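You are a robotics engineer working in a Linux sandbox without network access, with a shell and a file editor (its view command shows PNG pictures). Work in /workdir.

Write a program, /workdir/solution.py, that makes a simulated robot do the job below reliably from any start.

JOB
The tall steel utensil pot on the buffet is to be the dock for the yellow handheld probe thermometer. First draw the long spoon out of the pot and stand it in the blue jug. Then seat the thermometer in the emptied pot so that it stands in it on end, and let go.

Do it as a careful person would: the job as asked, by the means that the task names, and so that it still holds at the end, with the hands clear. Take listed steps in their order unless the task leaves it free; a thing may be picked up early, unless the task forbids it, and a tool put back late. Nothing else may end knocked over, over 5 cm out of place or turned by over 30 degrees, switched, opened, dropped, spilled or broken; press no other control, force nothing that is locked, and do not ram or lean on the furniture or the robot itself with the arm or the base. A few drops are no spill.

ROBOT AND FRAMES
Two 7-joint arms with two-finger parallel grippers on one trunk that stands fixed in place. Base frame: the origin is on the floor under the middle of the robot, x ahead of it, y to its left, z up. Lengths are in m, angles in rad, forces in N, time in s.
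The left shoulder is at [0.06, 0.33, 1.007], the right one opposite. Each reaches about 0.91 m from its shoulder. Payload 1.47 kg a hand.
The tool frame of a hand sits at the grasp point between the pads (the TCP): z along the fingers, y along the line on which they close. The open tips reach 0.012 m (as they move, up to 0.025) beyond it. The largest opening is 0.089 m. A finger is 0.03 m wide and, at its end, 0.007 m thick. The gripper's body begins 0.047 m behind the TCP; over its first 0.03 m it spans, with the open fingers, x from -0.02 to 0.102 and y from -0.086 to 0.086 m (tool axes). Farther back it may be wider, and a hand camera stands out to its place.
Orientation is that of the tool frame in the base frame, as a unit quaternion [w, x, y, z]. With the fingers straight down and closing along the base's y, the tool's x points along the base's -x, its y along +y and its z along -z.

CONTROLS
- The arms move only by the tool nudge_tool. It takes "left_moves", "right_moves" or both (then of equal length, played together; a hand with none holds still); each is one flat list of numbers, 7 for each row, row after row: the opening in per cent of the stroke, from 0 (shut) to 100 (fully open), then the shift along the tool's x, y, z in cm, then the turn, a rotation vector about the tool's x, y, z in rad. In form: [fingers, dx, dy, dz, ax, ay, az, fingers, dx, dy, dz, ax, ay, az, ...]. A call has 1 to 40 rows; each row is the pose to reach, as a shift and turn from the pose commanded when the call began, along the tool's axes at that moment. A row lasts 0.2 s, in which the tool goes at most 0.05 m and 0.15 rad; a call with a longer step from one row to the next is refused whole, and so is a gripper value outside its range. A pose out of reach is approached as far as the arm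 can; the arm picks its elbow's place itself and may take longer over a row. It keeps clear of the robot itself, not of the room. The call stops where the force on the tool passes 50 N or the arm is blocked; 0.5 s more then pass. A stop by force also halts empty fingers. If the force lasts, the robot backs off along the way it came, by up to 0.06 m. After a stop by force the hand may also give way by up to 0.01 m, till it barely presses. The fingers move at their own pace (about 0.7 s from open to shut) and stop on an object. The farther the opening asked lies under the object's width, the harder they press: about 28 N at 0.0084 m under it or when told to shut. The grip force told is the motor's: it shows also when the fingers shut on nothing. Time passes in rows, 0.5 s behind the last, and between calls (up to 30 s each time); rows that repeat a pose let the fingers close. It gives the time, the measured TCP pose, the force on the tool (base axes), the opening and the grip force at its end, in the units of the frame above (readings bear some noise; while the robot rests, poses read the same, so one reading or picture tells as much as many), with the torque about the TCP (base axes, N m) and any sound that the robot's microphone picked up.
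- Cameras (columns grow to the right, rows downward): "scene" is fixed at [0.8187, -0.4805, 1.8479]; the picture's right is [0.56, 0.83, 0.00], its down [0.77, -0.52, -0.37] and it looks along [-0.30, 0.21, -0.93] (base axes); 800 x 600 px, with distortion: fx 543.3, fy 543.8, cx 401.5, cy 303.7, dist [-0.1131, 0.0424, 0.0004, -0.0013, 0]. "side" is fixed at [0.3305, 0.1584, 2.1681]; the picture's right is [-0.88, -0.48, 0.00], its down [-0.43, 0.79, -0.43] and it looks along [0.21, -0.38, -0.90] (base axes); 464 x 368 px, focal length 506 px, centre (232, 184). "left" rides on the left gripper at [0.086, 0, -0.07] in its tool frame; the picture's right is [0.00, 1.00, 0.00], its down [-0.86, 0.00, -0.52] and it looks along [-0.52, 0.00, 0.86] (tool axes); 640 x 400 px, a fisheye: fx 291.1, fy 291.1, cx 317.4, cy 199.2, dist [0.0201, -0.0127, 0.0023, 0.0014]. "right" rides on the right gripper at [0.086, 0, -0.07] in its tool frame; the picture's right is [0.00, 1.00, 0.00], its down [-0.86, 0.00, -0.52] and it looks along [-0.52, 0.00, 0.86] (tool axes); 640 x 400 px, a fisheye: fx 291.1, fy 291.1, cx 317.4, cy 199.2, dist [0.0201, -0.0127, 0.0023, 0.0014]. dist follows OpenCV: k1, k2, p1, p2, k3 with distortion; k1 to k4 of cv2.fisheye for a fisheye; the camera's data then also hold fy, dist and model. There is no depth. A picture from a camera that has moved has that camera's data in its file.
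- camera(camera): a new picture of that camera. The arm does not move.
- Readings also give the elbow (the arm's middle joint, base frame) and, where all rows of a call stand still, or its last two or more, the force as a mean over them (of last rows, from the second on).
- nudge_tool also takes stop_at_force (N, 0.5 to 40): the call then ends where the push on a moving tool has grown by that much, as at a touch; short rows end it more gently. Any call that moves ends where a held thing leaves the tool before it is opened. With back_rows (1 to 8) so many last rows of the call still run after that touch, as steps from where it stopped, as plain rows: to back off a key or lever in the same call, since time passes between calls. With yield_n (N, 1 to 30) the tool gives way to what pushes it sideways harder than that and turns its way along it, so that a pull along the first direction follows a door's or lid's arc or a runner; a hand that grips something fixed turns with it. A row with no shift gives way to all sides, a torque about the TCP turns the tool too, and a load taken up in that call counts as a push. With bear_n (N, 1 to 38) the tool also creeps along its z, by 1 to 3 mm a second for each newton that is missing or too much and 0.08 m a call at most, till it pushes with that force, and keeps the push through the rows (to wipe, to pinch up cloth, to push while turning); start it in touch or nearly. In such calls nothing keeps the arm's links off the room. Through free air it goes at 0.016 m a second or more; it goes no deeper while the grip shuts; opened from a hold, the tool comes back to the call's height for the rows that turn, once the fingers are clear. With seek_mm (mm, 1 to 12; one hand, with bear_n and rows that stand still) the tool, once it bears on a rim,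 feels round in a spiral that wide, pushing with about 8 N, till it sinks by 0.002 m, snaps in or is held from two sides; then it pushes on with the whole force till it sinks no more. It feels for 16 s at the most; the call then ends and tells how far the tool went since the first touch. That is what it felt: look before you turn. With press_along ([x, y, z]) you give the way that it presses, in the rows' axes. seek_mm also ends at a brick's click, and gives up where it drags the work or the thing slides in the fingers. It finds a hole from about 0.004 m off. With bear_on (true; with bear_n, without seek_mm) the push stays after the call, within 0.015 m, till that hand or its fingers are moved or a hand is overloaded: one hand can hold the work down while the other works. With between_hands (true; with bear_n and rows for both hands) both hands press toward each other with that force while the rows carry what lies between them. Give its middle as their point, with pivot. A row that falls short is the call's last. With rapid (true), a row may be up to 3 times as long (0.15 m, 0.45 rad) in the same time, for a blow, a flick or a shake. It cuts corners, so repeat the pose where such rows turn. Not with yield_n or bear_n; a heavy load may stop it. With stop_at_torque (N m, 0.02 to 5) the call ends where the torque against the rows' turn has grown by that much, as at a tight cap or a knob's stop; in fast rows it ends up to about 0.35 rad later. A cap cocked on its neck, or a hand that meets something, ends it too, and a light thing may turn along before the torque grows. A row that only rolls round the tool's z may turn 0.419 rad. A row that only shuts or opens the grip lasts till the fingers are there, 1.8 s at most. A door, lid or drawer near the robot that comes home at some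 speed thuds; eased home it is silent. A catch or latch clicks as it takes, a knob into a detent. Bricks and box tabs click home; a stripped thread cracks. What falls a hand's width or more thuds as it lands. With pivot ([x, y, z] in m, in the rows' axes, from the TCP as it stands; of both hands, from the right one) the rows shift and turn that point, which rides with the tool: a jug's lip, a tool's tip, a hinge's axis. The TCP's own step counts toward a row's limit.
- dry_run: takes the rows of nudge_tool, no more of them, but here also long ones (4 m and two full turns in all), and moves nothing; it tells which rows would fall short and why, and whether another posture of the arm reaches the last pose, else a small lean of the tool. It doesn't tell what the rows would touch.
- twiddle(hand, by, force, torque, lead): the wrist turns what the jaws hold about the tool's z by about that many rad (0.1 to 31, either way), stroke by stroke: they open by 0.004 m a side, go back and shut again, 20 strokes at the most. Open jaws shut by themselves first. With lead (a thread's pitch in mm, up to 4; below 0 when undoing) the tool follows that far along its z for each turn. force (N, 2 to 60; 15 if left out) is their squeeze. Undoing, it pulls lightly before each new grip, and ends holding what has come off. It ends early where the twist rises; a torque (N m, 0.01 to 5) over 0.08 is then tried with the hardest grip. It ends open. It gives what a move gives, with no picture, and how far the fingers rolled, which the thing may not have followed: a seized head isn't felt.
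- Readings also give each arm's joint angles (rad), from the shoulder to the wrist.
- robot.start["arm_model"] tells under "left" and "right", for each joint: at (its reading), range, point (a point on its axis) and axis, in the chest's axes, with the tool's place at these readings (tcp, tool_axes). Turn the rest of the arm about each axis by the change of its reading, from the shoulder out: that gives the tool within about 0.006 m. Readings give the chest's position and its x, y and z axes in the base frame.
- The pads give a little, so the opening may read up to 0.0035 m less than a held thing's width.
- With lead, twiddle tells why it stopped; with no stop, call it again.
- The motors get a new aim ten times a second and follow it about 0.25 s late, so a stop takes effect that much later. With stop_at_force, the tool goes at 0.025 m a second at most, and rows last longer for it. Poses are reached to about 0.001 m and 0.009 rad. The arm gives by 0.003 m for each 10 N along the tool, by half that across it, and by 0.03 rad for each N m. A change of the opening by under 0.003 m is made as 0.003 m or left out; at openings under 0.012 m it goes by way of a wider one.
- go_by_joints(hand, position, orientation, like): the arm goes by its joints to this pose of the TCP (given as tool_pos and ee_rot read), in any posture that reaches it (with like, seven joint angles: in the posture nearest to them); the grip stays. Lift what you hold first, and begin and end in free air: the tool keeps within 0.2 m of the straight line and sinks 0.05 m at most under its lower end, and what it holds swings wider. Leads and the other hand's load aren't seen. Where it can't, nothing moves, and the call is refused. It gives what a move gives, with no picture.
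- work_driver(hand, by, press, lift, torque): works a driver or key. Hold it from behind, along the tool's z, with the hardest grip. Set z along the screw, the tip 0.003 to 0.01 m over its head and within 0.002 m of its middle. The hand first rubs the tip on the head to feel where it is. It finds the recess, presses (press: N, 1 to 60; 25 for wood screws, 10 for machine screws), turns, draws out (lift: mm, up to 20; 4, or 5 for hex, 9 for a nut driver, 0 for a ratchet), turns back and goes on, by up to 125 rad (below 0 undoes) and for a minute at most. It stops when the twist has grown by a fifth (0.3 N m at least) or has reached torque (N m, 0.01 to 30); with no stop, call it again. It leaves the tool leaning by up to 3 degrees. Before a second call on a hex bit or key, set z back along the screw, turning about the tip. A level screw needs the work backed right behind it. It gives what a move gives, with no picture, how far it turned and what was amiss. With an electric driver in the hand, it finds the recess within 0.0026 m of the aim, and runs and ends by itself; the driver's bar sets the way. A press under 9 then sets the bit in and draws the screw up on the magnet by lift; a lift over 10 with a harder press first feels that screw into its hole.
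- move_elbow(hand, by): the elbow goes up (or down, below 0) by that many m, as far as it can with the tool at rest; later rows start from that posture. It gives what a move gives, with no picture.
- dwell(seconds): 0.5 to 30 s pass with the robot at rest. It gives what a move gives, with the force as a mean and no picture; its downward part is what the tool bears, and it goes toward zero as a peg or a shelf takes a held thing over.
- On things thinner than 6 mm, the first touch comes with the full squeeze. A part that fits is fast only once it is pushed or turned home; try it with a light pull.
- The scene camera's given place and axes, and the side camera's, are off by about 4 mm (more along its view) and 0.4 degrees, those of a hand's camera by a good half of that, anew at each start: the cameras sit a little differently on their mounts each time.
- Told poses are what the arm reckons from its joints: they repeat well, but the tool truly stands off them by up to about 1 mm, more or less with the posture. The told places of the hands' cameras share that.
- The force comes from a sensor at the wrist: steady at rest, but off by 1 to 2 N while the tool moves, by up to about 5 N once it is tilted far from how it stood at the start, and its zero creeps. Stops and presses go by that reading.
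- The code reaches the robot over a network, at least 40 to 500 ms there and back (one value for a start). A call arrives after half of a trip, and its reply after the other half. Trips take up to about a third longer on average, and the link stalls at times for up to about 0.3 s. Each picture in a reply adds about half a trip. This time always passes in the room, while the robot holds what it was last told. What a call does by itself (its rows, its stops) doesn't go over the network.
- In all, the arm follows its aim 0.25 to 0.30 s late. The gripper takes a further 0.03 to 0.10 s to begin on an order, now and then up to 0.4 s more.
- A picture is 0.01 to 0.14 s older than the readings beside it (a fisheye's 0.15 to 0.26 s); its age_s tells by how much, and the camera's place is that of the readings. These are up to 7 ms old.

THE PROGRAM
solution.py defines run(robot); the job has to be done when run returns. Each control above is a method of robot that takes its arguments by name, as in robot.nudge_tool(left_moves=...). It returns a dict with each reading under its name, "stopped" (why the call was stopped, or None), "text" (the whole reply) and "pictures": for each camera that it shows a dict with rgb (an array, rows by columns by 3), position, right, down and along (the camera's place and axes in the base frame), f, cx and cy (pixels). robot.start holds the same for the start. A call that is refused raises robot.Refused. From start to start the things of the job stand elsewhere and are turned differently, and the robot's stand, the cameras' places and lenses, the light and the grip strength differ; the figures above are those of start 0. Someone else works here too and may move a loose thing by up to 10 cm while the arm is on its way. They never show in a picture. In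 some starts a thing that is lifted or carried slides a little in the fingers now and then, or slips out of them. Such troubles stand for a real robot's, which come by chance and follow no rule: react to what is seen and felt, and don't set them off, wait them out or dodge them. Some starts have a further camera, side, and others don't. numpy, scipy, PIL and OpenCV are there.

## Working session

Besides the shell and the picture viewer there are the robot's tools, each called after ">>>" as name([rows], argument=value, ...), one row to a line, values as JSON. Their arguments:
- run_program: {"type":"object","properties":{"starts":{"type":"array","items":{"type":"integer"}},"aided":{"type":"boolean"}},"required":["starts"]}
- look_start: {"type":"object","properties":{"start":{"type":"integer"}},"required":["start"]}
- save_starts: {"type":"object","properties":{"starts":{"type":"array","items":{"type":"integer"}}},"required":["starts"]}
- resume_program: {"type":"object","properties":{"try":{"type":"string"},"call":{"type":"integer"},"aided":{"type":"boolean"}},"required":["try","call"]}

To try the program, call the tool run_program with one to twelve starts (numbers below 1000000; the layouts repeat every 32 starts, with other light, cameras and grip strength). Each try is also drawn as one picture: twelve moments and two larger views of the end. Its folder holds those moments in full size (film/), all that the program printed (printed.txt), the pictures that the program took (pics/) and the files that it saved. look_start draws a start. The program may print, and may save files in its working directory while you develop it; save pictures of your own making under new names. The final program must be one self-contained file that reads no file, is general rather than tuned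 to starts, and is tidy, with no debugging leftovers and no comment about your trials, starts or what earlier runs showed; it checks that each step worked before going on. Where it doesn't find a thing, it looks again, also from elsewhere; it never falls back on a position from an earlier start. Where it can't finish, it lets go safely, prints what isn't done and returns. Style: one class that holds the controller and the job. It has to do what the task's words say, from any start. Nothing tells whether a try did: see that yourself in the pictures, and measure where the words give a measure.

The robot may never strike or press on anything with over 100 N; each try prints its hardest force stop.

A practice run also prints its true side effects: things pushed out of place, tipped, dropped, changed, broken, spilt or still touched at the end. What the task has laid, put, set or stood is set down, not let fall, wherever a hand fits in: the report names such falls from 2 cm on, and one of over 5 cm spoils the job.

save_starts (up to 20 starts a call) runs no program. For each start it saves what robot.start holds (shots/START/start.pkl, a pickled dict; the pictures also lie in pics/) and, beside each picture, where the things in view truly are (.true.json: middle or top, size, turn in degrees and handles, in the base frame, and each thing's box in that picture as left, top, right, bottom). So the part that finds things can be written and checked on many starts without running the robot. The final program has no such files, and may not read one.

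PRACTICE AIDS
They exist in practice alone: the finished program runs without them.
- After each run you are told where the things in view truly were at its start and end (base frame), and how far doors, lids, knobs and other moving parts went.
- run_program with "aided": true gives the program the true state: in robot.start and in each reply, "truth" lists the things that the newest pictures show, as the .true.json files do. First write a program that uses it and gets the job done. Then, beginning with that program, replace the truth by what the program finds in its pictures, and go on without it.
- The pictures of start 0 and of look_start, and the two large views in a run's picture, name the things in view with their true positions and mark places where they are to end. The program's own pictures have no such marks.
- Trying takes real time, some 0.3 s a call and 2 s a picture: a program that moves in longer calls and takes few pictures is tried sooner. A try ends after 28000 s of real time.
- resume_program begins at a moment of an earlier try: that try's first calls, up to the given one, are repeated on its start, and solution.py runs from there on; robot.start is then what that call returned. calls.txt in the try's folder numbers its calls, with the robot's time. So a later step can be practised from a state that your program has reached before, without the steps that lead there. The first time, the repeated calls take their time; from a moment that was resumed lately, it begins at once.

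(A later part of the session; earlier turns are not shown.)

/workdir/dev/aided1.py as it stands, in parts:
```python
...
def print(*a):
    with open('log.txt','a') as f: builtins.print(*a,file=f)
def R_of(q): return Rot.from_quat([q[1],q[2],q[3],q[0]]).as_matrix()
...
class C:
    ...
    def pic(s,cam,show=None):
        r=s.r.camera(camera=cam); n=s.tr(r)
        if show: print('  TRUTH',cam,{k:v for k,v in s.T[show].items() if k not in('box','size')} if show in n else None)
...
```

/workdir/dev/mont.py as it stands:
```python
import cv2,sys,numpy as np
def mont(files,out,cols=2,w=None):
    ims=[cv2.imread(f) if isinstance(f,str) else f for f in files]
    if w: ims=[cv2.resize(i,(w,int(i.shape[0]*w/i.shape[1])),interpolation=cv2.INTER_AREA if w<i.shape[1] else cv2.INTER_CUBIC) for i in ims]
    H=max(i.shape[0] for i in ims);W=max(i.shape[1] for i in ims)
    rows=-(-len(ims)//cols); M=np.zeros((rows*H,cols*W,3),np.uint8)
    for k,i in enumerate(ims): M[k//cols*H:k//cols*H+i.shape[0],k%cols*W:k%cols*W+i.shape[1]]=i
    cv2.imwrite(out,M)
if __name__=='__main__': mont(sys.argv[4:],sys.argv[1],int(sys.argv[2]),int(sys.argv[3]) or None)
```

View /workdir/dev/a.png

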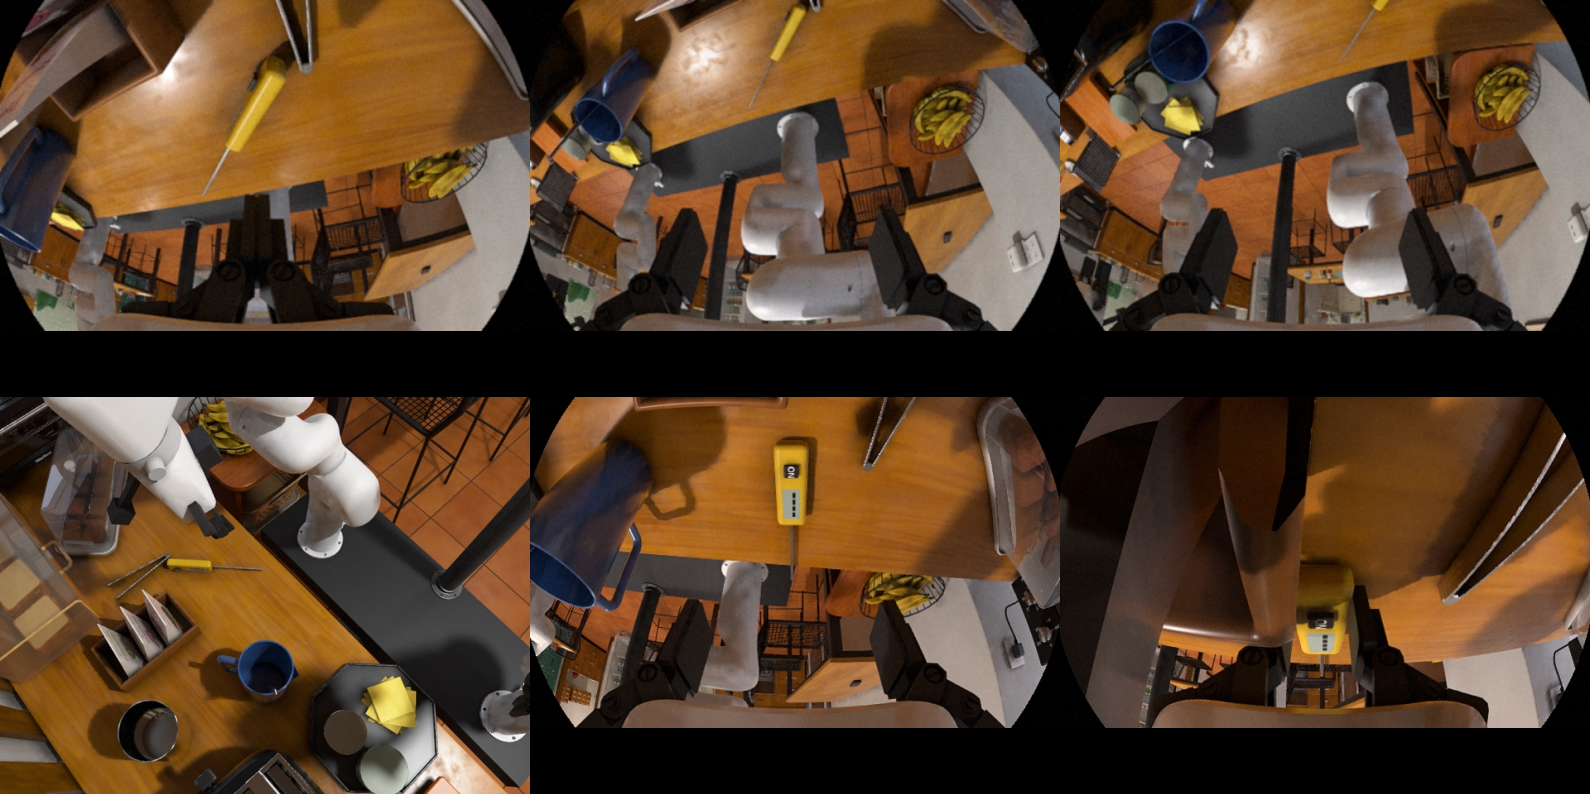

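```bash
cd /workdir; for s in 8 10 13; do echo == $s; awk '$NF<1.2 && /elb/' runs/005_start$s/log.txt | sed -e "s/None //; s/ F \[.*gap/ gap/; s/stopped.*got//"; done; sed -n '43,60p' runs/005_start13/log.txt | grep -E "^(swing|yaw|up)" | sed -e "s/None //; s/ F \[.*gap/ gap/"; head -3 runs/005_start*/log.txt | grep -o "elb .*" | tr '\n' ' '; grep -h "^swing" runs/005_start*/log.txt | cut -c1-100 | sed -n '1~2p' | head -5
```

```text
== 8
move 38.8 [0.4565, -0.1178, 1.3009] q [-1.213, 1.161, 2.416, 1.922, -0.798, 1.143, 0.012] gap 0.0027 24.6 elb 1.16
move 42.2 [0.4572, -0.119, 1.1741] q [-1.342, 1.368, 2.251, 2.299, -0.97, 0.946, 0.038] gap 0.0027 24.3 elb 1.098
move 44.0 [0.4789, -0.0771, 1.1348] q [-1.206, 1.196, 2.145, 2.19, -0.972, 0.979, 0.066] gap 0.0027 24.9 elb 1.1411
touch  47.4 [0.4774, -0.0775, 1.1147] q [-1.223, 1.208, 2.112, 2.236, -0.997, 0.948, 0.07] gap 0.0027 25.3 elb 1.136
grip 49.4 [0.4774, -0.0774, 1.1147] q [-1.223, 1.206, 2.112, 2.236, -0.997, 0.949, 0.07] gap 0.0359 0.1 elb 1.1369
move 50.8 [0.458, -0.1149, 1.1575] q [-1.306, 1.248, 2.253, 2.21, -0.894, 1.08, 0.021] gap 0.0359 0.1 elb 1.1309
move 52.6 [0.4587, -0.1153, 1.2577] q [-1.215, 1.091, 2.365, 1.904, -0.754, 1.248, -0.01] gap 0.0885 0.0 elb 1.175
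== 10
move 35.6 [0.4499, -0.2128, 1.1742] q [-1.922, 1.115, 2.321, 2.37, -0.269, 0.82, -0.559] gap 0.0029 24.3 elb 1.168
move 43.0 [0.452, -0.2092, 1.1575] q [-1.906, 0.995, 2.34, 2.288, -0.283, 0.951, -0.531] gap 0.0359 0.1 elb 1.1969
== 13
move 53.0 [0.2654, -0.3352, 1.0799] q [0.408, -1.269, -0.084, 2.623, -0.318, 1.525, -2.41] gap 0.0885 0.0 elb 1.1439
move 55.1 [0.265, -0.3359, 0.9705] q [0.382, -1.454, -0.14, 2.981, -0.379, 1.356, -2.375] gap 0.0555 0.2 elb 1.093
move 57.6 [0.2652, -0.3352, 0.93] q [0.36, -1.515, -0.178, 3.108, -0.415, 1.292, -2.375] gap 0.0555 0.0 elb 1.0749
grip 60.8 [0.2652, -0.3352, 0.9302] q [0.36, -1.515, -0.176, 3.108, -0.415, 1.293, -2.375] gap 0.0319 24.5 elb 1.075
move 64.2 [0.266, -0.3343, 1.1903] q [0.415, -1.054, -0.052, 2.222, -0.293, 1.712, -2.456] gap 0.0319 24.9 elb 1.1978
yaw 68.9 [0.4719, -0.4148, 1.2197] q [0.037, -0.082, -0.024, 1.435, -0.356, 1.82, -1.531] gap 0.0319 25.3 elb 1.303
yaw 71.8 [0.4707, -0.4153, 1.22] q [-0.038, 0.335, -0.143, 0.824, -0.099, 2.313, -0.407] gap 0.0319 24.5 elb 1.2669
up 75.2 [0.6989, -0.3448, 1.2952] q [0.106, -0.068, -0.115, 1.794, 0.714, 0.255, -0.764] gap 0.0319 25.0 elb 1.303
elb 1.2981 elb 1.2759 elb 1.2918 elb 1.2721 elb 1.2719 elb 1.2929 elb 1.2978 elb 1.2819 elb 1.292 elb 1.2981 elb 1.279 elb 1.292 elb 1.2979 elb 1.277 elb 1.2918 elb 1.26 elb 1.2689 elb 1.2919 elb 1.2981 elb 1.273 elb 1.2919 elb 1.298 elb 1.285 elb 1.2919 elb 1.298 elb 1.2781 elb 1.2921 elb 1.2979 elb 1.2841 elb 1.292 elb 1.2979 elb 1.2819 elb 1.292 elb 1.2981 elb 1.27 elb 1.2921 swing None 8.1 [0.5004, -0.25, 1.2996] q [0.239, -0.469, 0.01, 1.826, -0.176, 1.105, 0.276] F [-0.5,
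swing None 6.9 [0.5003, -0.2498, 1.2998] q [0.26, -0.464, -0.002, 1.817, -0.187, 1.115, 0.284] F [-0
swing None 7.5 [0.4997, -0.2498, 1.3004] q [0.276, -0.466, -0.01, 1.819, -0.197, 1.115, 0.29] F [-0.
swing None 7.2 [0.5005, -0.2498, 1.2995] q [0.248, -0.466, 0.005, 1.822, -0.176, 1.11, 0.278] F [-0.
swing None 7.6 [0.5, -0.2504, 1.3001] q [0.25, -0.468, 0.003, 1.822, -0.176, 1.11, 0.276] F [0.1, 0.
```

```bash
cd /workdir/dev; cat > vis.py <<'E'
import cv2
import numpy as np
from scipy.optimize import least_squares
from scipy.spatial.transform import Rotation

UP = np.array([0.0, 0.0, 1.0])
TOP = 0.900
AREA = (0.15, 1.00, -0.85, 0.35)
RIM_Z = {"pot": TOP + 0.160, "jug": TOP + 0.150}
RIM_R = {"pot": 0.0500, "jug": 0.0475}

def unit(v):
    return v / np.linalg.norm(v, axis=-1, keepdims=True)

def heading(angle):
    angle = np.asarray(angle, float)
    return np.stack([np.cos(angle), np.sin(angle), 0 * angle], -1)

def project(pic, points):
    """Pixels of base-frame points; what the lens cannot see lands far outside the picture."""
    axes = np.array([pic["right"], pic["down"], pic["along"]], float)
    x, y, z = np.moveaxis((np.asarray(points, float) - pic["position"]) @ axes.T, -1, 0)
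    k = np.asarray(pic.get("dist", np.zeros(5)), float)
    r = np.hypot(x, y) + 1e-12
    t = np.arctan2(r, z)
    if pic.get("model") == "fisheye":
        gain = t * np.polyval([k[3], k[2], k[1], k[0], 1], t * t) / r
        u, v, seen = x * gain, y * gain, t < 1.06
    else:
        x, y = x / np.maximum(z, 1e-3), y / np.maximum(z, 1e-3)
        s = x * x + y * y
        gain = np.polyval([k[4], k[1], k[0], 1], s)
        u = x * gain + 2 * k[2] * x * y + k[3] * (s + 2 * x * x)
        v = y * gain + 2 * k[3] * x * y + k[2] * (s + 2 * y * y)
        seen = t < 1.0
    pixels = np.stack([u * pic["f"] + pic["cx"], v * pic.get("fy", pic["f"]) + pic["cy"]], -1)
    return np.where(seen[..., None], pixels, -1000.0)

def in_view(pic, points, margin=2):
    pixels = project(pic, points)
    return np.all((pixels >= margin) & (pixels < np.array(pic["rgb"].shape[1::-1]) - margin), -1)

def sample(pic, image, points):
    """Values of an image of this picture at a two-dimensional array of points."""
    return cv2.remap(image, project(pic, points).astype(np.float32), None, cv2.INTER_LINEAR)

def level(area, z, step):
    """A level grid of points: rows along the base's x, columns along its y."""
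    x, y = np.meshgrid(np.arange(area[0], area[1], step), np.arange(area[2], area[3], step), indexing="ij")
    return np.stack([x, y, np.full_like(x, z)], -1)

def around(point, half):
    return point[0] - half, point[0] + half, point[1] - half, point[1] + half

def smooth(pic, sigma=0.8):
    return cv2.GaussianBlur(np.asarray(pic["rgb"], np.float32) / 255, (0, 0), sigma)

def find_rims(pic, name, area):
    """Likely centres of a vessel's rim, best first, as (score, point)."""
    step, radius = 0.002, RIM_R[name]
    grid = level(area, RIM_Z[name], step)
    plan = sample(pic, smooth(pic), grid)
    seen = cv2.erode(in_view(pic, grid).astype(np.uint8), np.ones((3, 3), np.uint8))
    tone = np.sqrt(plan)
    gx, gy = cv2.Sobel(tone, -1, 0, 1) / 8, cv2.Sobel(tone, -1, 1, 0) / 8
    xx, yy, xy = (gx * gx).sum(-1), (gy * gy).sum(-1), (gx * gy).sum(-1)
    weight = seen / (xx + yy + 0.015 ** 2)
    dx, dy = np.mgrid[-30:31, -30:31] * step
    r, angle = np.hypot(dx, dy), np.arctan2(dy, dx)
    ring = np.exp(-0.5 * ((r - radius) / 0.002) ** 2)
    ring /= ring.sum()
    disc = (r < radius) / (r < radius).sum()

    def mean(field, kernel):
        return cv2.filter2D(field.astype(np.float32), -1, kernel, borderType=cv2.BORDER_CONSTANT)

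    score = mean((xx - yy) * weight, ring * np.cos(2 * angle)) + mean(2 * xy * weight, ring * np.sin(2 * angle))
    red, blue = plan[..., 0], plan[..., 2]
    blueness = mean(blue > 1.45 * red + 0.02, ring)
    if name == "jug":
        kind = np.clip(blueness / 0.4, 0, 1)
    else:
        kind = np.clip(1.5 - blueness / 0.25, 0, 1) * np.clip(mean(plan.max(-1) < 0.45, disc) / 0.5, 0, 1)
    score *= kind
    peaks = np.argwhere((score == cv2.dilate(score, np.ones((31, 31), np.uint8))) & (score > 0.1))
    found = []
    for i, j in peaks:
        near = np.s_[max(i - 2, 0):i + 3, max(j - 2, 0):j + 3]
        w = np.maximum(score[near] - 0.85 * score[i, j], 0)
        found.append((float(score[i, j]), np.tensordot(w, grid[near], 2) / w.sum()))
    return sorted(found, key=lambda f: -f[0])
E
cat > data.py <<'E'
import json,glob,os,cv2,numpy as np
np.set_printoptions(precision=3,suppress=True,linewidth=200)
def load(png):
    p=json.load(open(png[:-4]+'.json')); p['rgb']=cv2.imread(png)[...,::-1].copy()
    for k in('position','right','down','along'): p[k]=np.array(p[k])
    p['file']=png.replace('/workdir/',''); return p
def hd(d): return np.array([np.cos(np.radians(d)),np.sin(np.radians(d)),0])
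def truth(s):
    T={}
    for f in glob.glob(f'/workdir/shots/{s%32}/pics/*.true.json'):
        for t in json.load(open(f))['things']: T[t['name']]=t
    sp=T['long spoon']
    pot=np.array(T['utensil pot']['top']) if 'utensil pot' in T else np.array(sp['centre'])-0.035*hd(sp['yaw'])
    jug=np.array(T['spare jug']['top']) if 'spare jug' in T else np.array(T['enamel jug']['centre'])+0.023*hd(T['enamel jug']['yaw'])
    pot[2]=1.06;jug[2]=1.05
    return dict(pot=pot,jug=jug,spoon=sp,th=T['probe thermometer'])
def shots(): return sorted(int(d.split('/')[-2]) for d in glob.glob('/workdir/shots/*/start.pkl'))
def runs(*pre): return [(int(d.split('start')[-1]),d) for p in pre for d in sorted(glob.glob(f'/workdir/runs/{p}_start*'))]
def pics(d,cam): return sorted(glob.glob(f'{d}/pics/*_{cam}.png'))
E
cat > t_rim.py <<'E'
from data import *; import vis as V, time
def test(tag,items):
    for name in('pot','jug'):
        R=[]
        for s,f in items:
            p=load(f); T=truth(s)
            if not V.in_view(p,T[name],25): continue
            c=V.find_rims(p,name,V.AREA)
            good=[x for x in c if np.linalg.norm(x[1]-T[name])<0.03]; bad=[x for x in c if np.linalg.norm(x[1]-T[name])>=0.03]
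            g=good[0][0] if good else 0; b=bad[0][0] if bad else 0
            R.append((g,b,np.linalg.norm(good[0][1]-T[name])*1000 if good else np.nan))
            if g<b+0.15: print('   weak',name,p['file'],round(g,2),round(b,2),bad[0][1] if bad else '')
        if R: R=np.array(R); print(tag,name,len(R),'true min/med',R[:,0].min().round(2),np.median(R[:,0]).round(2),'false max',R[:,1].max().round(2),'err med/max',np.nanmedian(R[:,2]).round(1),np.nanmax(R[:,2]).round(1))
for cam in('scene','side'): test(cam,[(s,f) for s in shots() for f in pics(f'/workdir/shots/{s}',cam)])
for k in range(1,6): test(f'hand{k}',[(s,f) for s,d in runs('004','005') for f in pics(d,'right')[k:k+1]])
E
time python3 t_rim.py
```

```text
   weak pot shots/2/pics/000_scene.png 0.76 0.77 [ 0.445 -0.121  1.06 ]
   weak pot shots/3/pics/000_scene.png 0.82 0.72 [ 0.395 -0.068  1.06 ]
   weak pot shots/4/pics/000_scene.png 0.73 0.78 [ 0.517 -0.111  1.06 ]
   weak pot shots/5/pics/000_scene.png 0.82 0.86 [ 0.518 -0.104  1.06 ]
   weak pot shots/7/pics/000_scene.png 0.76 0.62 [ 0.572 -0.186  1.06 ]
   weak pot shots/8/pics/000_scene.png 0.81 0.72 [ 0.466 -0.114  1.06 ]
   weak pot shots/11/pics/000_scene.png 0.71 0.83 [ 0.507 -0.076  1.06 ]
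   weak pot shots/12/pics/000_scene.png 0.82 0.69 [ 0.531 -0.119  1.06 ]
   weak pot shots/13/pics/000_scene.png 0.75 0.87 [ 0.429 -0.204  1.06 ]
   weak pot shots/15/pics/000_scene.png 0.81 0.83 [ 0.462 -0.175  1.06 ]
   weak pot shots/16/pics/000_scene.png 0.81 0.77 [ 0.432 -0.142  1.06 ]
   weak pot shots/19/pics/000_scene.png 0.8 0.86 [ 0.348 -0.121  1.06 ]
scene pot 19 true min/med 0.71 0.8 false max 0.87 err med/max 7.6 13.5
scene jug 19 true min/med 0.64 0.9 false max 0.25 err med/max 5.5 15.8
   weak pot shots/0/pics/000_side.png 0.57 0.71 [ 0.595 -0.151  1.06 ]
   weak pot shots/1/pics/000_side.png 0.61 0.75 [ 0.497 -0.025  1.06 ]
   weak pot shots/2/pics/000_side.png 0.61 0.5 [ 0.758 -0.303  1.06 ]
   weak pot shots/4/pics/000_side.png 0.82 0.75 [ 0.513 -0.115  1.06 ]
   weak pot shots/5/pics/000_side.png 0.56 0.43 [ 0.556 -0.45   1.06 ]
   weak pot shots/6/pics/000_side.png 0.66 0.51 [ 0.591 -0.34   1.06 ]
   weak pot shots/7/pics/000_side.png 0.67 0.68 [ 0.565 -0.191  1.06 ]
   weak pot shots/8/pics/000_side.png 0.7 0.58 [ 0.462 -0.108  1.06 ]
   weak pot shots/10/pics/000_side.png 0.48 0.52 [ 0.311 -0.195  1.06 ]
   weak pot shots/12/pics/000_side.png 0.63 0.62 [0.215 0.031 1.06 ]
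   weak pot shots/14/pics/000_side.png 0.64 0.87 [ 0.446 -0.212  1.06 ]
   weak pot shots/15/pics/000_side.png 0.6 0.75 [ 0.462 -0.174  1.06 ]
   weak pot shots/16/pics/000_side.png 0.5 0.7 [ 0.428 -0.135  1.06 ]
   weak pot shots/17/pics/000_side.png 0.72 0.79 [ 0.465 -0.258  1.06 ]
   weak pot shots/18/pics/000_side.png 0.67 0.57 [ 0.586 -0.259  1.06 ]
   weak pot shots/19/pics/000_side.png 0.69 0.86 [ 0.352 -0.112  1.06 ]
side pot 17 true min/med 0.48 0.64 false max 0.87 err med/max 7.8 16.4
side jug 17 true min/med 0.41 0.86 false max 0.28 err med/max 7.0 12.5
   weak pot runs/004_start0/pics/006_right.png 0.61 0.46 [0.551 0.262 1.06 ]
   weak pot runs/004_start4/pics/006_right.png 0.56 0.57 [ 0.517 -0.113  1.06 ]
   weak pot runs/005_start10/pics/006_right.png 0.75 0.66 [ 0.462 -0.209  1.06 ]
   weak pot runs/005_start13/pics/006_right.png 0.6 0.71 [ 0.428 -0.207  1.06 ]
   weak pot runs/005_start14/pics/006_right.png 0.72 0.82 [ 0.446 -0.217  1.06 ]
   weak pot runs/005_start15/pics/006_right.png 0.63 0.61 [ 0.463 -0.178  1.06 ]
   weak pot runs/005_start5/pics/006_right.png 0.58 0.62 [ 0.519 -0.113  1.06 ]
   weak pot runs/005_start6/pics/006_right.png 0.61 0.77 [ 0.411 -0.34   1.06 ]
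   weak pot runs/005_start7/pics/006_right.png 0.66 0.75 [ 0.568 -0.19   1.06 ]
hand1 pot 15 true min/med 0.56 0.63 false max 0.82 err med/max 3.2 6.6
   weak jug runs/004_start3/pics/006_right.png 0 0 
hand1 jug 15 true min/med 0.0 0.82 false max 0.21 err med/max 3.3 6.7
hand2 pot 14 true min/med 0.68 0.73 false max 0.51 err med/max 2.7 4.6
hand2 jug 1 true min/med 0.59 0.59 false max 0.0 err med/max 2.4 2.4
   weak pot runs/004_start4/pics/011_right.png 0.52 0.39 [ 0.789 -0.284  1.06 ]
   weak pot runs/005_start15/pics/011_right.png 0.51 0.45 [ 0.755 -0.389  1.06 ]
hand3 pot 14 true min/med 0.51 0.58 false max 0.45 err med/max 2.7 4.2
hand4 pot 14 true min/med 0.81 0.88 false max 0.45 err med/max 2.6 5.1
   weak pot runs/005_start14/pics/015_right.png 0.57 0.48 [ 0.517 -0.05   1.06 ]
   weak pot runs/005_start15/pics/015_right.png 0.49 0.39 [ 0.774 -0.539  1.06 ]
hand5 pot 14 true min/med 0.49 0.57 false max 0.48 err med/max 3.1 4.9
real	0m28.543s
user	0m25.417s
sys	0m3.588s
```

```bash
cd /workdir/dev; python3 - <<'E'
import pickle,numpy as np
from data import *; from base import R_of
for s in shots()[:9]:
    d=pickle.load(open(f'/workdir/shots/{s}/start.pkl','rb')); p=d['pictures']['right']; R=R_of(d['right_ee_rot'])
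    print(s,R.T@(p['position']-d['right_tool_pos']),R.T@p['along'],p['f'],p['cx'],p['cy'],p['rgb'].shape,p.get('model'))
import vis as V
from mont import mont
ims=[]
for s,d in runs('005')[:12]:
    fs=pics(d,'scene'); p=load(fs[min(4,len(fs)-1)])
    g=V.level((0.2,0.75,-0.75,0.0),0.9,0.003); pl=V.sample(p,V.smooth(p,1.0),g)
    hsv=cv2.cvtColor(pl,cv2.COLOR_RGB2HSV); H,S=hsv[...,0],hsv[...,1]
    m=(S>0.5)&(H>20)&(H<50); h0=np.median(H[m]); s0=np.median(S[m]); print(s,round(h0,1),round(s0,2),end='; ')
    c=cv2.applyColorMap(np.clip((H-h0)*8+128,0,255).astype(np.uint8),cv2.COLORMAP_TURBO); c[S<0.55*s0]=60
    ims+=[(pl[...,::-1]*255).astype(np.uint8),c]
mont(ims,'a.png',6)
E
```

```text
0 [ 0.0862  0.0016 -0.0698] [-0.5166 -0.0012  0.8562] 291.1 317.4 199.2 (400, 640, 3) fisheye
1 [ 0.0861  0.0011 -0.0696] [-0.5181 -0.0015  0.8553] 291.1 317.4 199.2 (400, 640, 3) fisheye
2 [ 0.0864  0.001  -0.0699] [-0.5159 -0.0008  0.8567] 291.1 317.4 199.2 (400, 640, 3) fisheye
3 [ 0.0862  0.0011 -0.0695] [-0.5167 -0.0005  0.8562] 291.1 317.4 199.2 (400, 640, 3) fisheye
4 [ 0.0865  0.0012 -0.0696] [-0.5169 -0.0005  0.856 ] 291.1 317.4 199.2 (400, 640, 3) fisheye
5 [ 0.0862  0.0013 -0.0699] [-0.5169 -0.0014  0.856 ] 291.1 317.4 199.2 (400, 640, 3) fisheye
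6 [ 0.0863  0.0009 -0.0697] [-0.5177  0.0003  0.8556] 291.1 317.4 199.2 (400, 640, 3) fisheye
7 [ 0.0864  0.001  -0.0697] [-0.5173  0.0018  0.8558] 291.1 317.4 199.2 (400, 640, 3) fisheye
8 [ 0.0862  0.0011 -0.0696] [-0.517  -0.0008  0.856 ] 291.1 317.4 199.2 (400, 640, 3) fisheye
1 32.3 0.78; 10 30.8 0.82; 11 30.2 0.8; 12 32.3 0.8; 13 32.1 0.8; 14 32.2 0.8; 15 30.9 0.81; 2 31.6 0.83; 5 30.8 0.83; 6 31.0 0.77; 7 31.2 0.84; 8 31.2 0.81; 
```

View /workdir/dev/a.png

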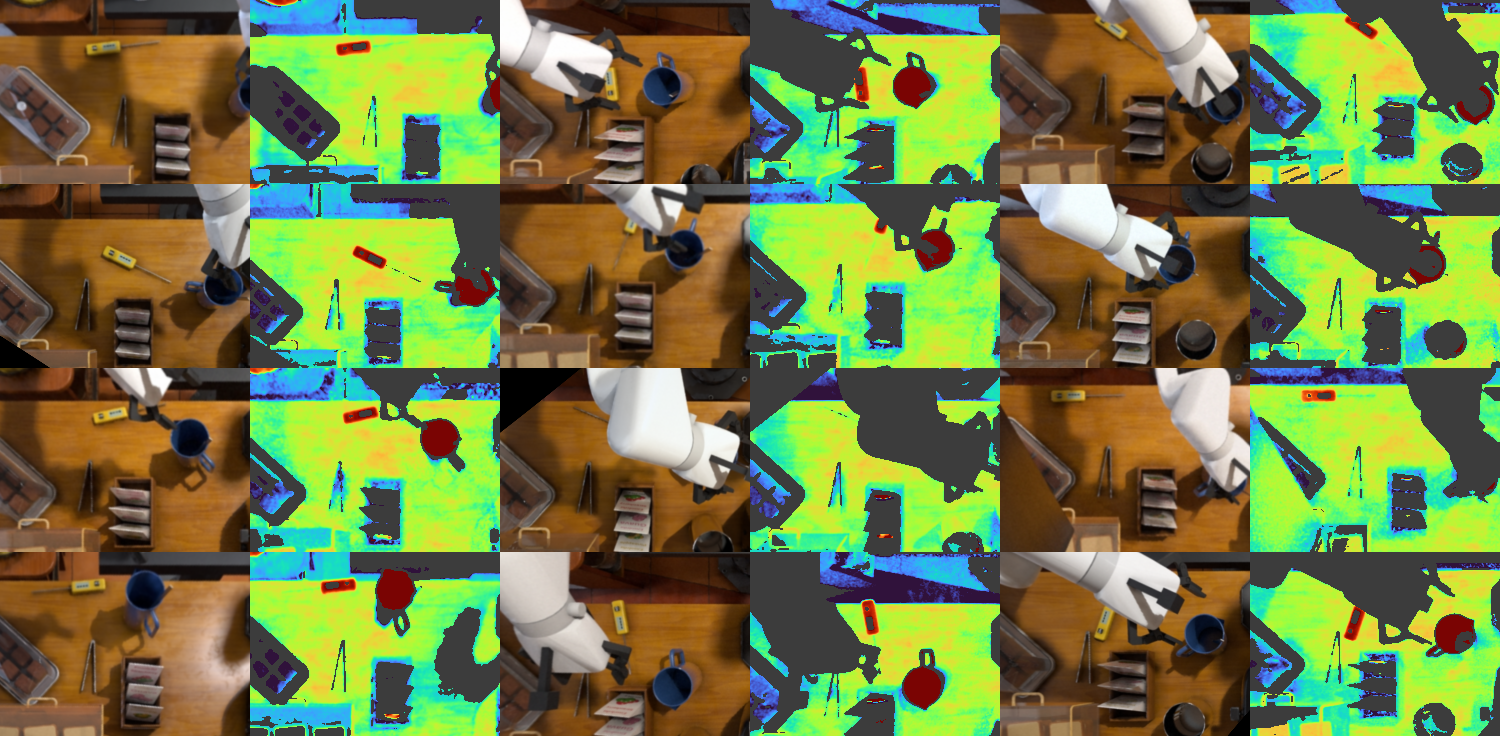

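```bash
cd /workdir/dev; cat >> vis.py <<'E'

def rod_evidence(pic, image, starts, ends, half_width, count):
    """How much each of `count` stretches of each segment stands out from both its sides (0 to 1)."""
    along = np.linspace(0, 1, count)[:, None]
    points = starts[:, None] + along * (ends - starts)[:, None]
    sight = points - pic["position"]
    across = unit(np.cross((ends - starts)[:, None], sight))
    pixel = np.linalg.norm(sight, axis=-1, keepdims=True) / pic["f"]
    step = across * (np.reshape(half_width(across[:, 0]), (-1, 1, 1)) + PIX * pixel)
    middle, left, right = (sample(pic, image, points + k * step) for k in (0, -1, 1))
    a, b = middle - left, middle - right
    if MODE==0: ridge = np.sqrt(np.maximum((a * b).sum(-1), 0))
    elif MODE==1: ridge = np.minimum(np.linalg.norm(a,axis=-1),np.linalg.norm(b,axis=-1))
    elif MODE==2: ridge = np.maximum(np.linalg.norm(a+b,axis=-1)/2-0.5*np.linalg.norm(a-b,axis=-1),0)
    else:
        r = np.sign(a) * np.minimum(abs(a),abs(b))*(a*b>0)
        r = cv2.blur(r,(5,1)); ridge=np.linalg.norm(r,axis=-1)
    return ridge / (ridge + EPS)
MODE=0;PIX=2.0;EPS=0.05
def tone(pic):
    t=np.sqrt(smooth(pic,0.7)); m=t.mean(-1,keepdims=True); return m+CH*(t-m)
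CH=1.0
def spoon_scores(pic,centre,phi,foot,name='pot'):
    rim=centre+(RIM_R[name]-0.0075)*heading(phi)
    foot=foot+centre; foot[:,2]=TOP+0.004
    ax=unit(rim-foot); wide=heading(phi)
    hw=lambda c: 0.0045*abs((c*wide).sum(-1))+0.0014*abs(np.cross(c,wide)[:,2])
    return rod_evidence(pic,tone(pic),foot+0.07*ax,foot+0.232*ax,hw,40).mean(1)
E
cat > t_sp.py <<'E'
from data import *; import vis as V, itertools
D=[]
for s,d in runs('004','005'):
    fs=pics(d,'right')[2:6]
    if len(fs)<4: continue
    T=truth(s); P=[load(f) for f in fs+pics(d,'scene')[:1]]
    C=[V.find_rims(p,'pot',V.around(T['pot'],0.1))[0][1] for p in P]
    D.append((s,T,P,C))
phi=np.radians(np.arange(0,360,1.5))
for V.MODE,V.PIX,V.EPS,V.CH in [(0,2,.05,1),(1,2,.05,1),(2,2,.05,1),(3,2,.05,1),(3,1.5,.05,1),(3,3,.05,1),(3,2,.025,1),(3,2,.1,1),(3,2,.05,2.5),(3,2,.1,2.5)]:
    out=[];PV=[]
    for s,T,P,C in D:
        S=np.array([V.spoon_scores(p,c,phi,0.017*V.heading(phi)) for p,c in zip(P,C)])
        dphi=abs((np.degrees(phi)-T['spoon']['yaw']+180)%360-180)
        PV.append(S[:,dphi<6].max(1)/S[:,dphi>15].max(1))
        t=S[:4].mean(0); out.append((t[dphi<6].max(),t[dphi>15].max(),dphi[t.argmax()]))
    o=np.array(out); print(V.MODE,V.PIX,V.EPS,V.CH,'true min',o[:,0].min().round(2),'false max',o[:,1].max().round(2),'ratio min/med',(o[:,0]/o[:,1]).min().round(2),np.median(o[:,0]/o[:,1]).round(2),'err',o[:,2].max().round(1),'per view min',np.min(PV,0).round(2))
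E
python3 t_sp.py
```

```text
0 2 0.05 1 true min 0.42 false max 0.44 ratio min/med 1.11 1.39 err 1.5 per view min [0.61 0.38 1.48 0.69 0.53]
1 2 0.05 1 true min 0.54 false max 0.57 ratio min/med 1.05 1.21 err 3.0 per view min [0.79 0.59 1.22 0.81 0.79]
2 2 0.05 1 true min 0.36 false max 0.36 ratio min/med 1.14 1.53 err 1.5 per view min [0.57 0.36 1.66 0.72 0.56]
3 2 0.05 1 true min 0.4 false max 0.45 ratio min/med 1.07 1.38 err 10.5 per view min [0.63 0.37 1.59 0.75 0.59]
3 1.5 0.05 1 true min 0.4 false max 0.43 ratio min/med 1.0 1.4 err 12.0 per view min [0.7  0.41 1.66 0.69 0.63]
3 3 0.05 1 true min 0.41 false max 0.5 ratio min/med 1.08 1.37 err 1.5 per view min [0.74 0.38 1.48 0.71 0.41]
3 2 0.025 1 true min 0.49 false max 0.55 ratio min/med 1.04 1.27 err 10.5 per view min [0.66 0.42 1.43 0.76 0.6 ]
3 2 0.1 1 true min 0.3 false max 0.34 ratio min/med 1.08 1.47 err 12.0 per view min [0.62 0.35 1.75 0.77 0.59]
3 2 0.05 2.5 true min 0.48 false max 0.49 ratio min/med 1.06 1.37 err 10.5 per view min [0.81 0.56 1.51 0.77 0.66]
3 2 0.1 2.5 true min 0.35 false max 0.38 ratio min/med 1.08 1.55 err 1.5 per view min [0.76 0.5  1.66 0.8  0.61]
```

```bash
cd /workdir/dev; cat > t_sp2.py <<'E'
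exec(open('t_sp.py').read().split('phi=np')[0])
from mont import mont; import time
V.MODE,V.PIX,V.EPS,V.CH=2,2,.07,1.5
f=np.mgrid[-.04:.041:.008,-.024:.025:.008].reshape(2,-1).T; f=f[np.hypot(*f.T)<0.041]
ph=np.radians(np.arange(0,360,2.)); PH=np.repeat(ph,len(f)); F=np.tile(f,(len(ph),1))
foot=F[:,:1]*V.heading(PH)+F[:,1:]*V.heading(PH+np.pi/2)
rim=0.0425*V.heading(PH); ax=V.unit(rim-foot+[0,0,0.156]); G=foot+ax*0.205
ims=[]
for s,T,P,C in D:
    t0=time.time()
    S=np.array([V.spoon_scores(p,c,PH,foot) for p,c in zip(P[:4],C)])
    g=0.0487*hd(T['spoon']['yaw']); e=np.linalg.norm((G-g)[:,:2],axis=1); o=[]
    for w in ([0,0,1,0],[1,0,2,0],[0,1,2,1],[1,1,3,1]):
        t=np.average(S,0,w); k=t.argmax(); o.append('%.2f/%.2f %4.1f'%(t[e<0.007].max(),t[e>0.022].max(),e[k]*1000))
    print(s,' | '.join(o),round(time.time()-t0,1))
    im=(V.sample(P[2],V.smooth(P[2],.5),V.level(V.around(C[2],.1),1.06,.001))[...,::-1]**.7*255).astype(np.uint8); ims.append(im)
mont(ims,'a.png',7)
E
python3 t_sp2.py
```

```text
0 0.64/0.35  1.0 | 0.57/0.36  1.8 | 0.52/0.29  1.8 | 0.53/0.28  1.8 1.3
3 0.65/0.34  6.4 | 0.60/0.34  3.6 | 0.46/0.29  3.6 | 0.50/0.28  3.6 1.2
4 0.43/0.32  7.3 | 0.36/0.32  7.3 | 0.43/0.27  3.6 | 0.39/0.29  5.2 1.2
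1 0.59/0.30  6.4 | 0.50/0.28  6.4 | 0.51/0.28  1.8 | 0.47/0.26  1.8 1.2
10 0.53/0.38  5.4 | 0.48/0.37  5.5 | 0.42/0.37  4.0 | 0.44/0.35  4.0 1.1
11 0.52/0.33  7.3 | 0.47/0.36  6.5 | 0.36/0.27  1.8 | 0.38/0.28  1.8 1.0
12 0.51/0.38  1.1 | 0.42/0.31  1.1 | 0.45/0.32  3.6 | 0.41/0.30  3.6 1.1
13 0.50/0.40  3.6 | 0.53/0.35  3.6 | 0.51/0.35  3.6 | 0.52/0.32  3.6 1.1
14 0.62/0.28  3.6 | 0.56/0.29  3.6 | 0.42/0.24  1.6 | 0.46/0.24  1.6 1.1
15 0.41/0.34  1.0 | 0.44/0.33  5.3 | 0.38/0.28  5.3 | 0.40/0.28  5.3 1.1
2 0.54/0.32  1.8 | 0.45/0.26  1.0 | 0.52/0.26  1.8 | 0.45/0.25  1.8 1.2
5 0.68/0.34  5.3 | 0.57/0.32  3.7 | 0.47/0.34  1.8 | 0.48/0.31  3.7 1.2
6 0.68/0.32  3.7 | 0.54/0.29  3.7 | 0.57/0.29  1.8 | 0.51/0.27  1.8 1.2
8 0.61/0.35  5.2 | 0.45/0.31  5.2 | 0.54/0.30  1.6 | 0.47/0.29  1.6 1.2
```

View /workdir/dev/a.png

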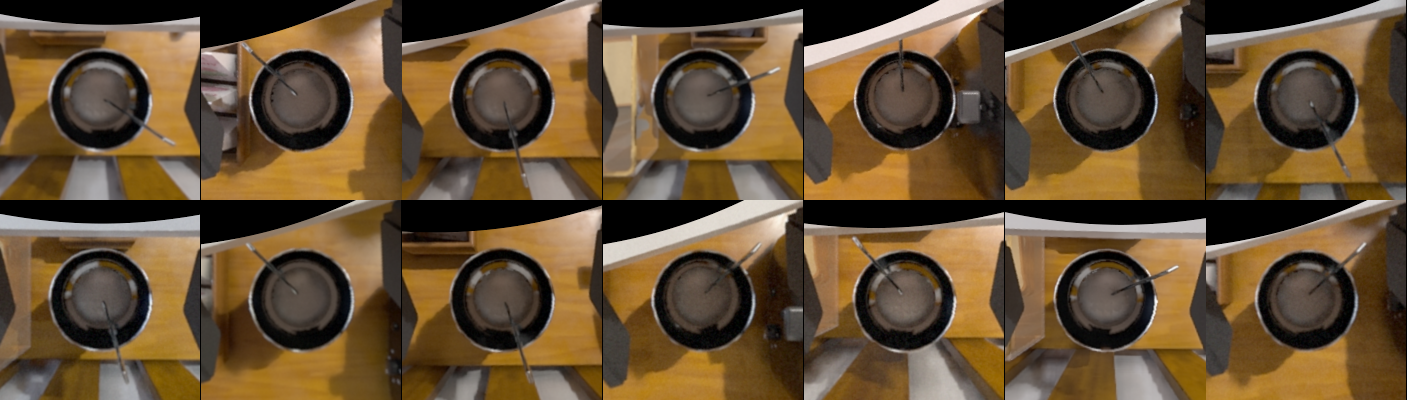

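```bash
cd /workdir/dev; cat >> vis.py <<'E'

def colours(pic):
    """Masks of the picture: the bare wooden top, and what is yellow."""
    hsv = cv2.cvtColor(smooth(pic), cv2.COLOR_RGB2HSV)
    h, s, v = np.moveaxis(hsv, -1, 0)
    wood = (h > 26) & (h < 40) & (s > 0.6) & (v > 0.3)
    hue = np.median(h[wood]) if wood.any() else 32.0
    bare = (h > hue - 5.5) & (h < hue + 8) & (s > 0.45) & (v > 0.08)
    yellow = (h > hue + 8) & (h < hue + 35) & (s > 0.42) & (v > 0.15)
    return bare.astype(np.float32), yellow.astype(np.float32), hue

def outline(pic, centre, axis):
    sight = centre - pic["position"]
    far = np.linalg.norm(sight)
    side = unit(np.cross(axis, sight))
    lengthwise = unit(np.cross(sight, side))
    a, b = np.mgrid[-0.11:0.11:0.0005, -0.06:0.06:0.0005]
    points = centre + a[..., None] * lengthwise + b[..., None] * side
    mask = (sample(pic, colours(pic)[1], points) > 0.5).astype(np.uint8)
    mask = cv2.morphologyEx(mask, cv2.MORPH_OPEN, np.ones((3, 3), np.uint8))
    labels = cv2.connectedComponents(cv2.dilate(mask, np.ones((7, 7), np.uint8)))[1] * mask
    votes = np.bincount(labels[(abs(a) < 0.05) & (abs(b) < 0.025)])[1:]
    if not votes.any(): return None
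    blob = labels == 1 + votes.argmax()
    ways = heading(np.arange(32) * np.pi / 16)[:, :2]
    extent = (np.column_stack([a[blob], b[blob]]) @ ways.T).max(0)
    return unit(ways @ [lengthwise, side] - extent[:, None] * sight / far ** 2)

def misfit(pic, normals, centre, axes, half, rho):
    return normals @ (centre - pic["position"]) + abs(normals @ axes) @ (half - rho) + rho
E
cat > t_th.py <<'E'
from data import *; import vis as V, re, ast
from scipy.optimize import least_squares
from scipy.spatial.transform import Rotation as Rot
from mont import mont
D=[];ims=[]
for s,d in runs('005'):
    fs=pics(d,'right')
    if len(fs)<16: continue
    t=truth(s)['th']; ax=hd(t['yaw']); c=np.array(t['centre'])-0.056*ax
    R=Rot.from_euler('z',t['yaw'],degrees=True).as_matrix()
    P=[load(f) for f in fs[13:(15 if s in(1,5,15) else 16)]]
    P=[p for p in P if V.in_view(p,c-0.06*ax,8)]
    D.append((s,c,R,[(p,V.outline(p,c,ax)) for p in P])); print(s,round(V.colours(P[-1])[2],1),end='; ')
    for p in [P[-1]]+([load(fs[-4])] if s not in(1,8) else []):
        b,y,_=V.colours(p); im=p['rgb'][...,::-1].copy(); cs,_=cv2.findContours(y.astype(np.uint8),cv2.RETR_LIST,cv2.CHAIN_APPROX_NONE); cv2.drawContours(im,cs,-1,(255,0,255),1); ims.append(im[20:360,250:390] )
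mont(ims,'a.png',10)
def res(x):
    o=[]
    for i,(s,c,R,O) in enumerate(D):
        q=x[4+4*i:8+4*i]; R2=R@Rot.from_euler('z',q[3]).as_matrix()
        for p,n in O: o.append(V.misfit(p,n,c+R@q[:3],R2,x[:3],x[3]))
    return np.concatenate(o)
r=least_squares(res,np.r_[.054,.016,.009,.004,np.zeros(4*len(D))],loss='soft_l1',f_scale=0.001); print('\n',r.x[:4]*1000,'rms',r.fun.std()*1000); print(r.x[4:].reshape(-1,4).T*1000)
E
python3 t_th.py
```

```text
1 33.0; 10 29.9; 11 33.0; 12 33.5; 13 35.3; 14 33.4; 15 32.0; 2 32.6; 5 31.9; 6 32.1; 8 31.3; 
 [50.47  15.709  7.022  6.546] rms 2.027117136882365
[[ -3.639   2.814  -5.018  -5.545  -6.334  -0.812  -2.327  -2.377  -2.931  -1.982   0.195]
 [  3.728  -0.644   2.655   3.347   3.021   0.663   1.577  -2.916   1.1     1.367  -2.194]
 [ -0.487  -5.941   0.204  -1.629   0.345  -9.94   -3.415  -4.002  -1.05   -6.183   0.058]
 [  1.895   1.224  -3.119  13.888  -2.165   3.533   5.293   1.456   4.711 -13.884 -14.776]]
```

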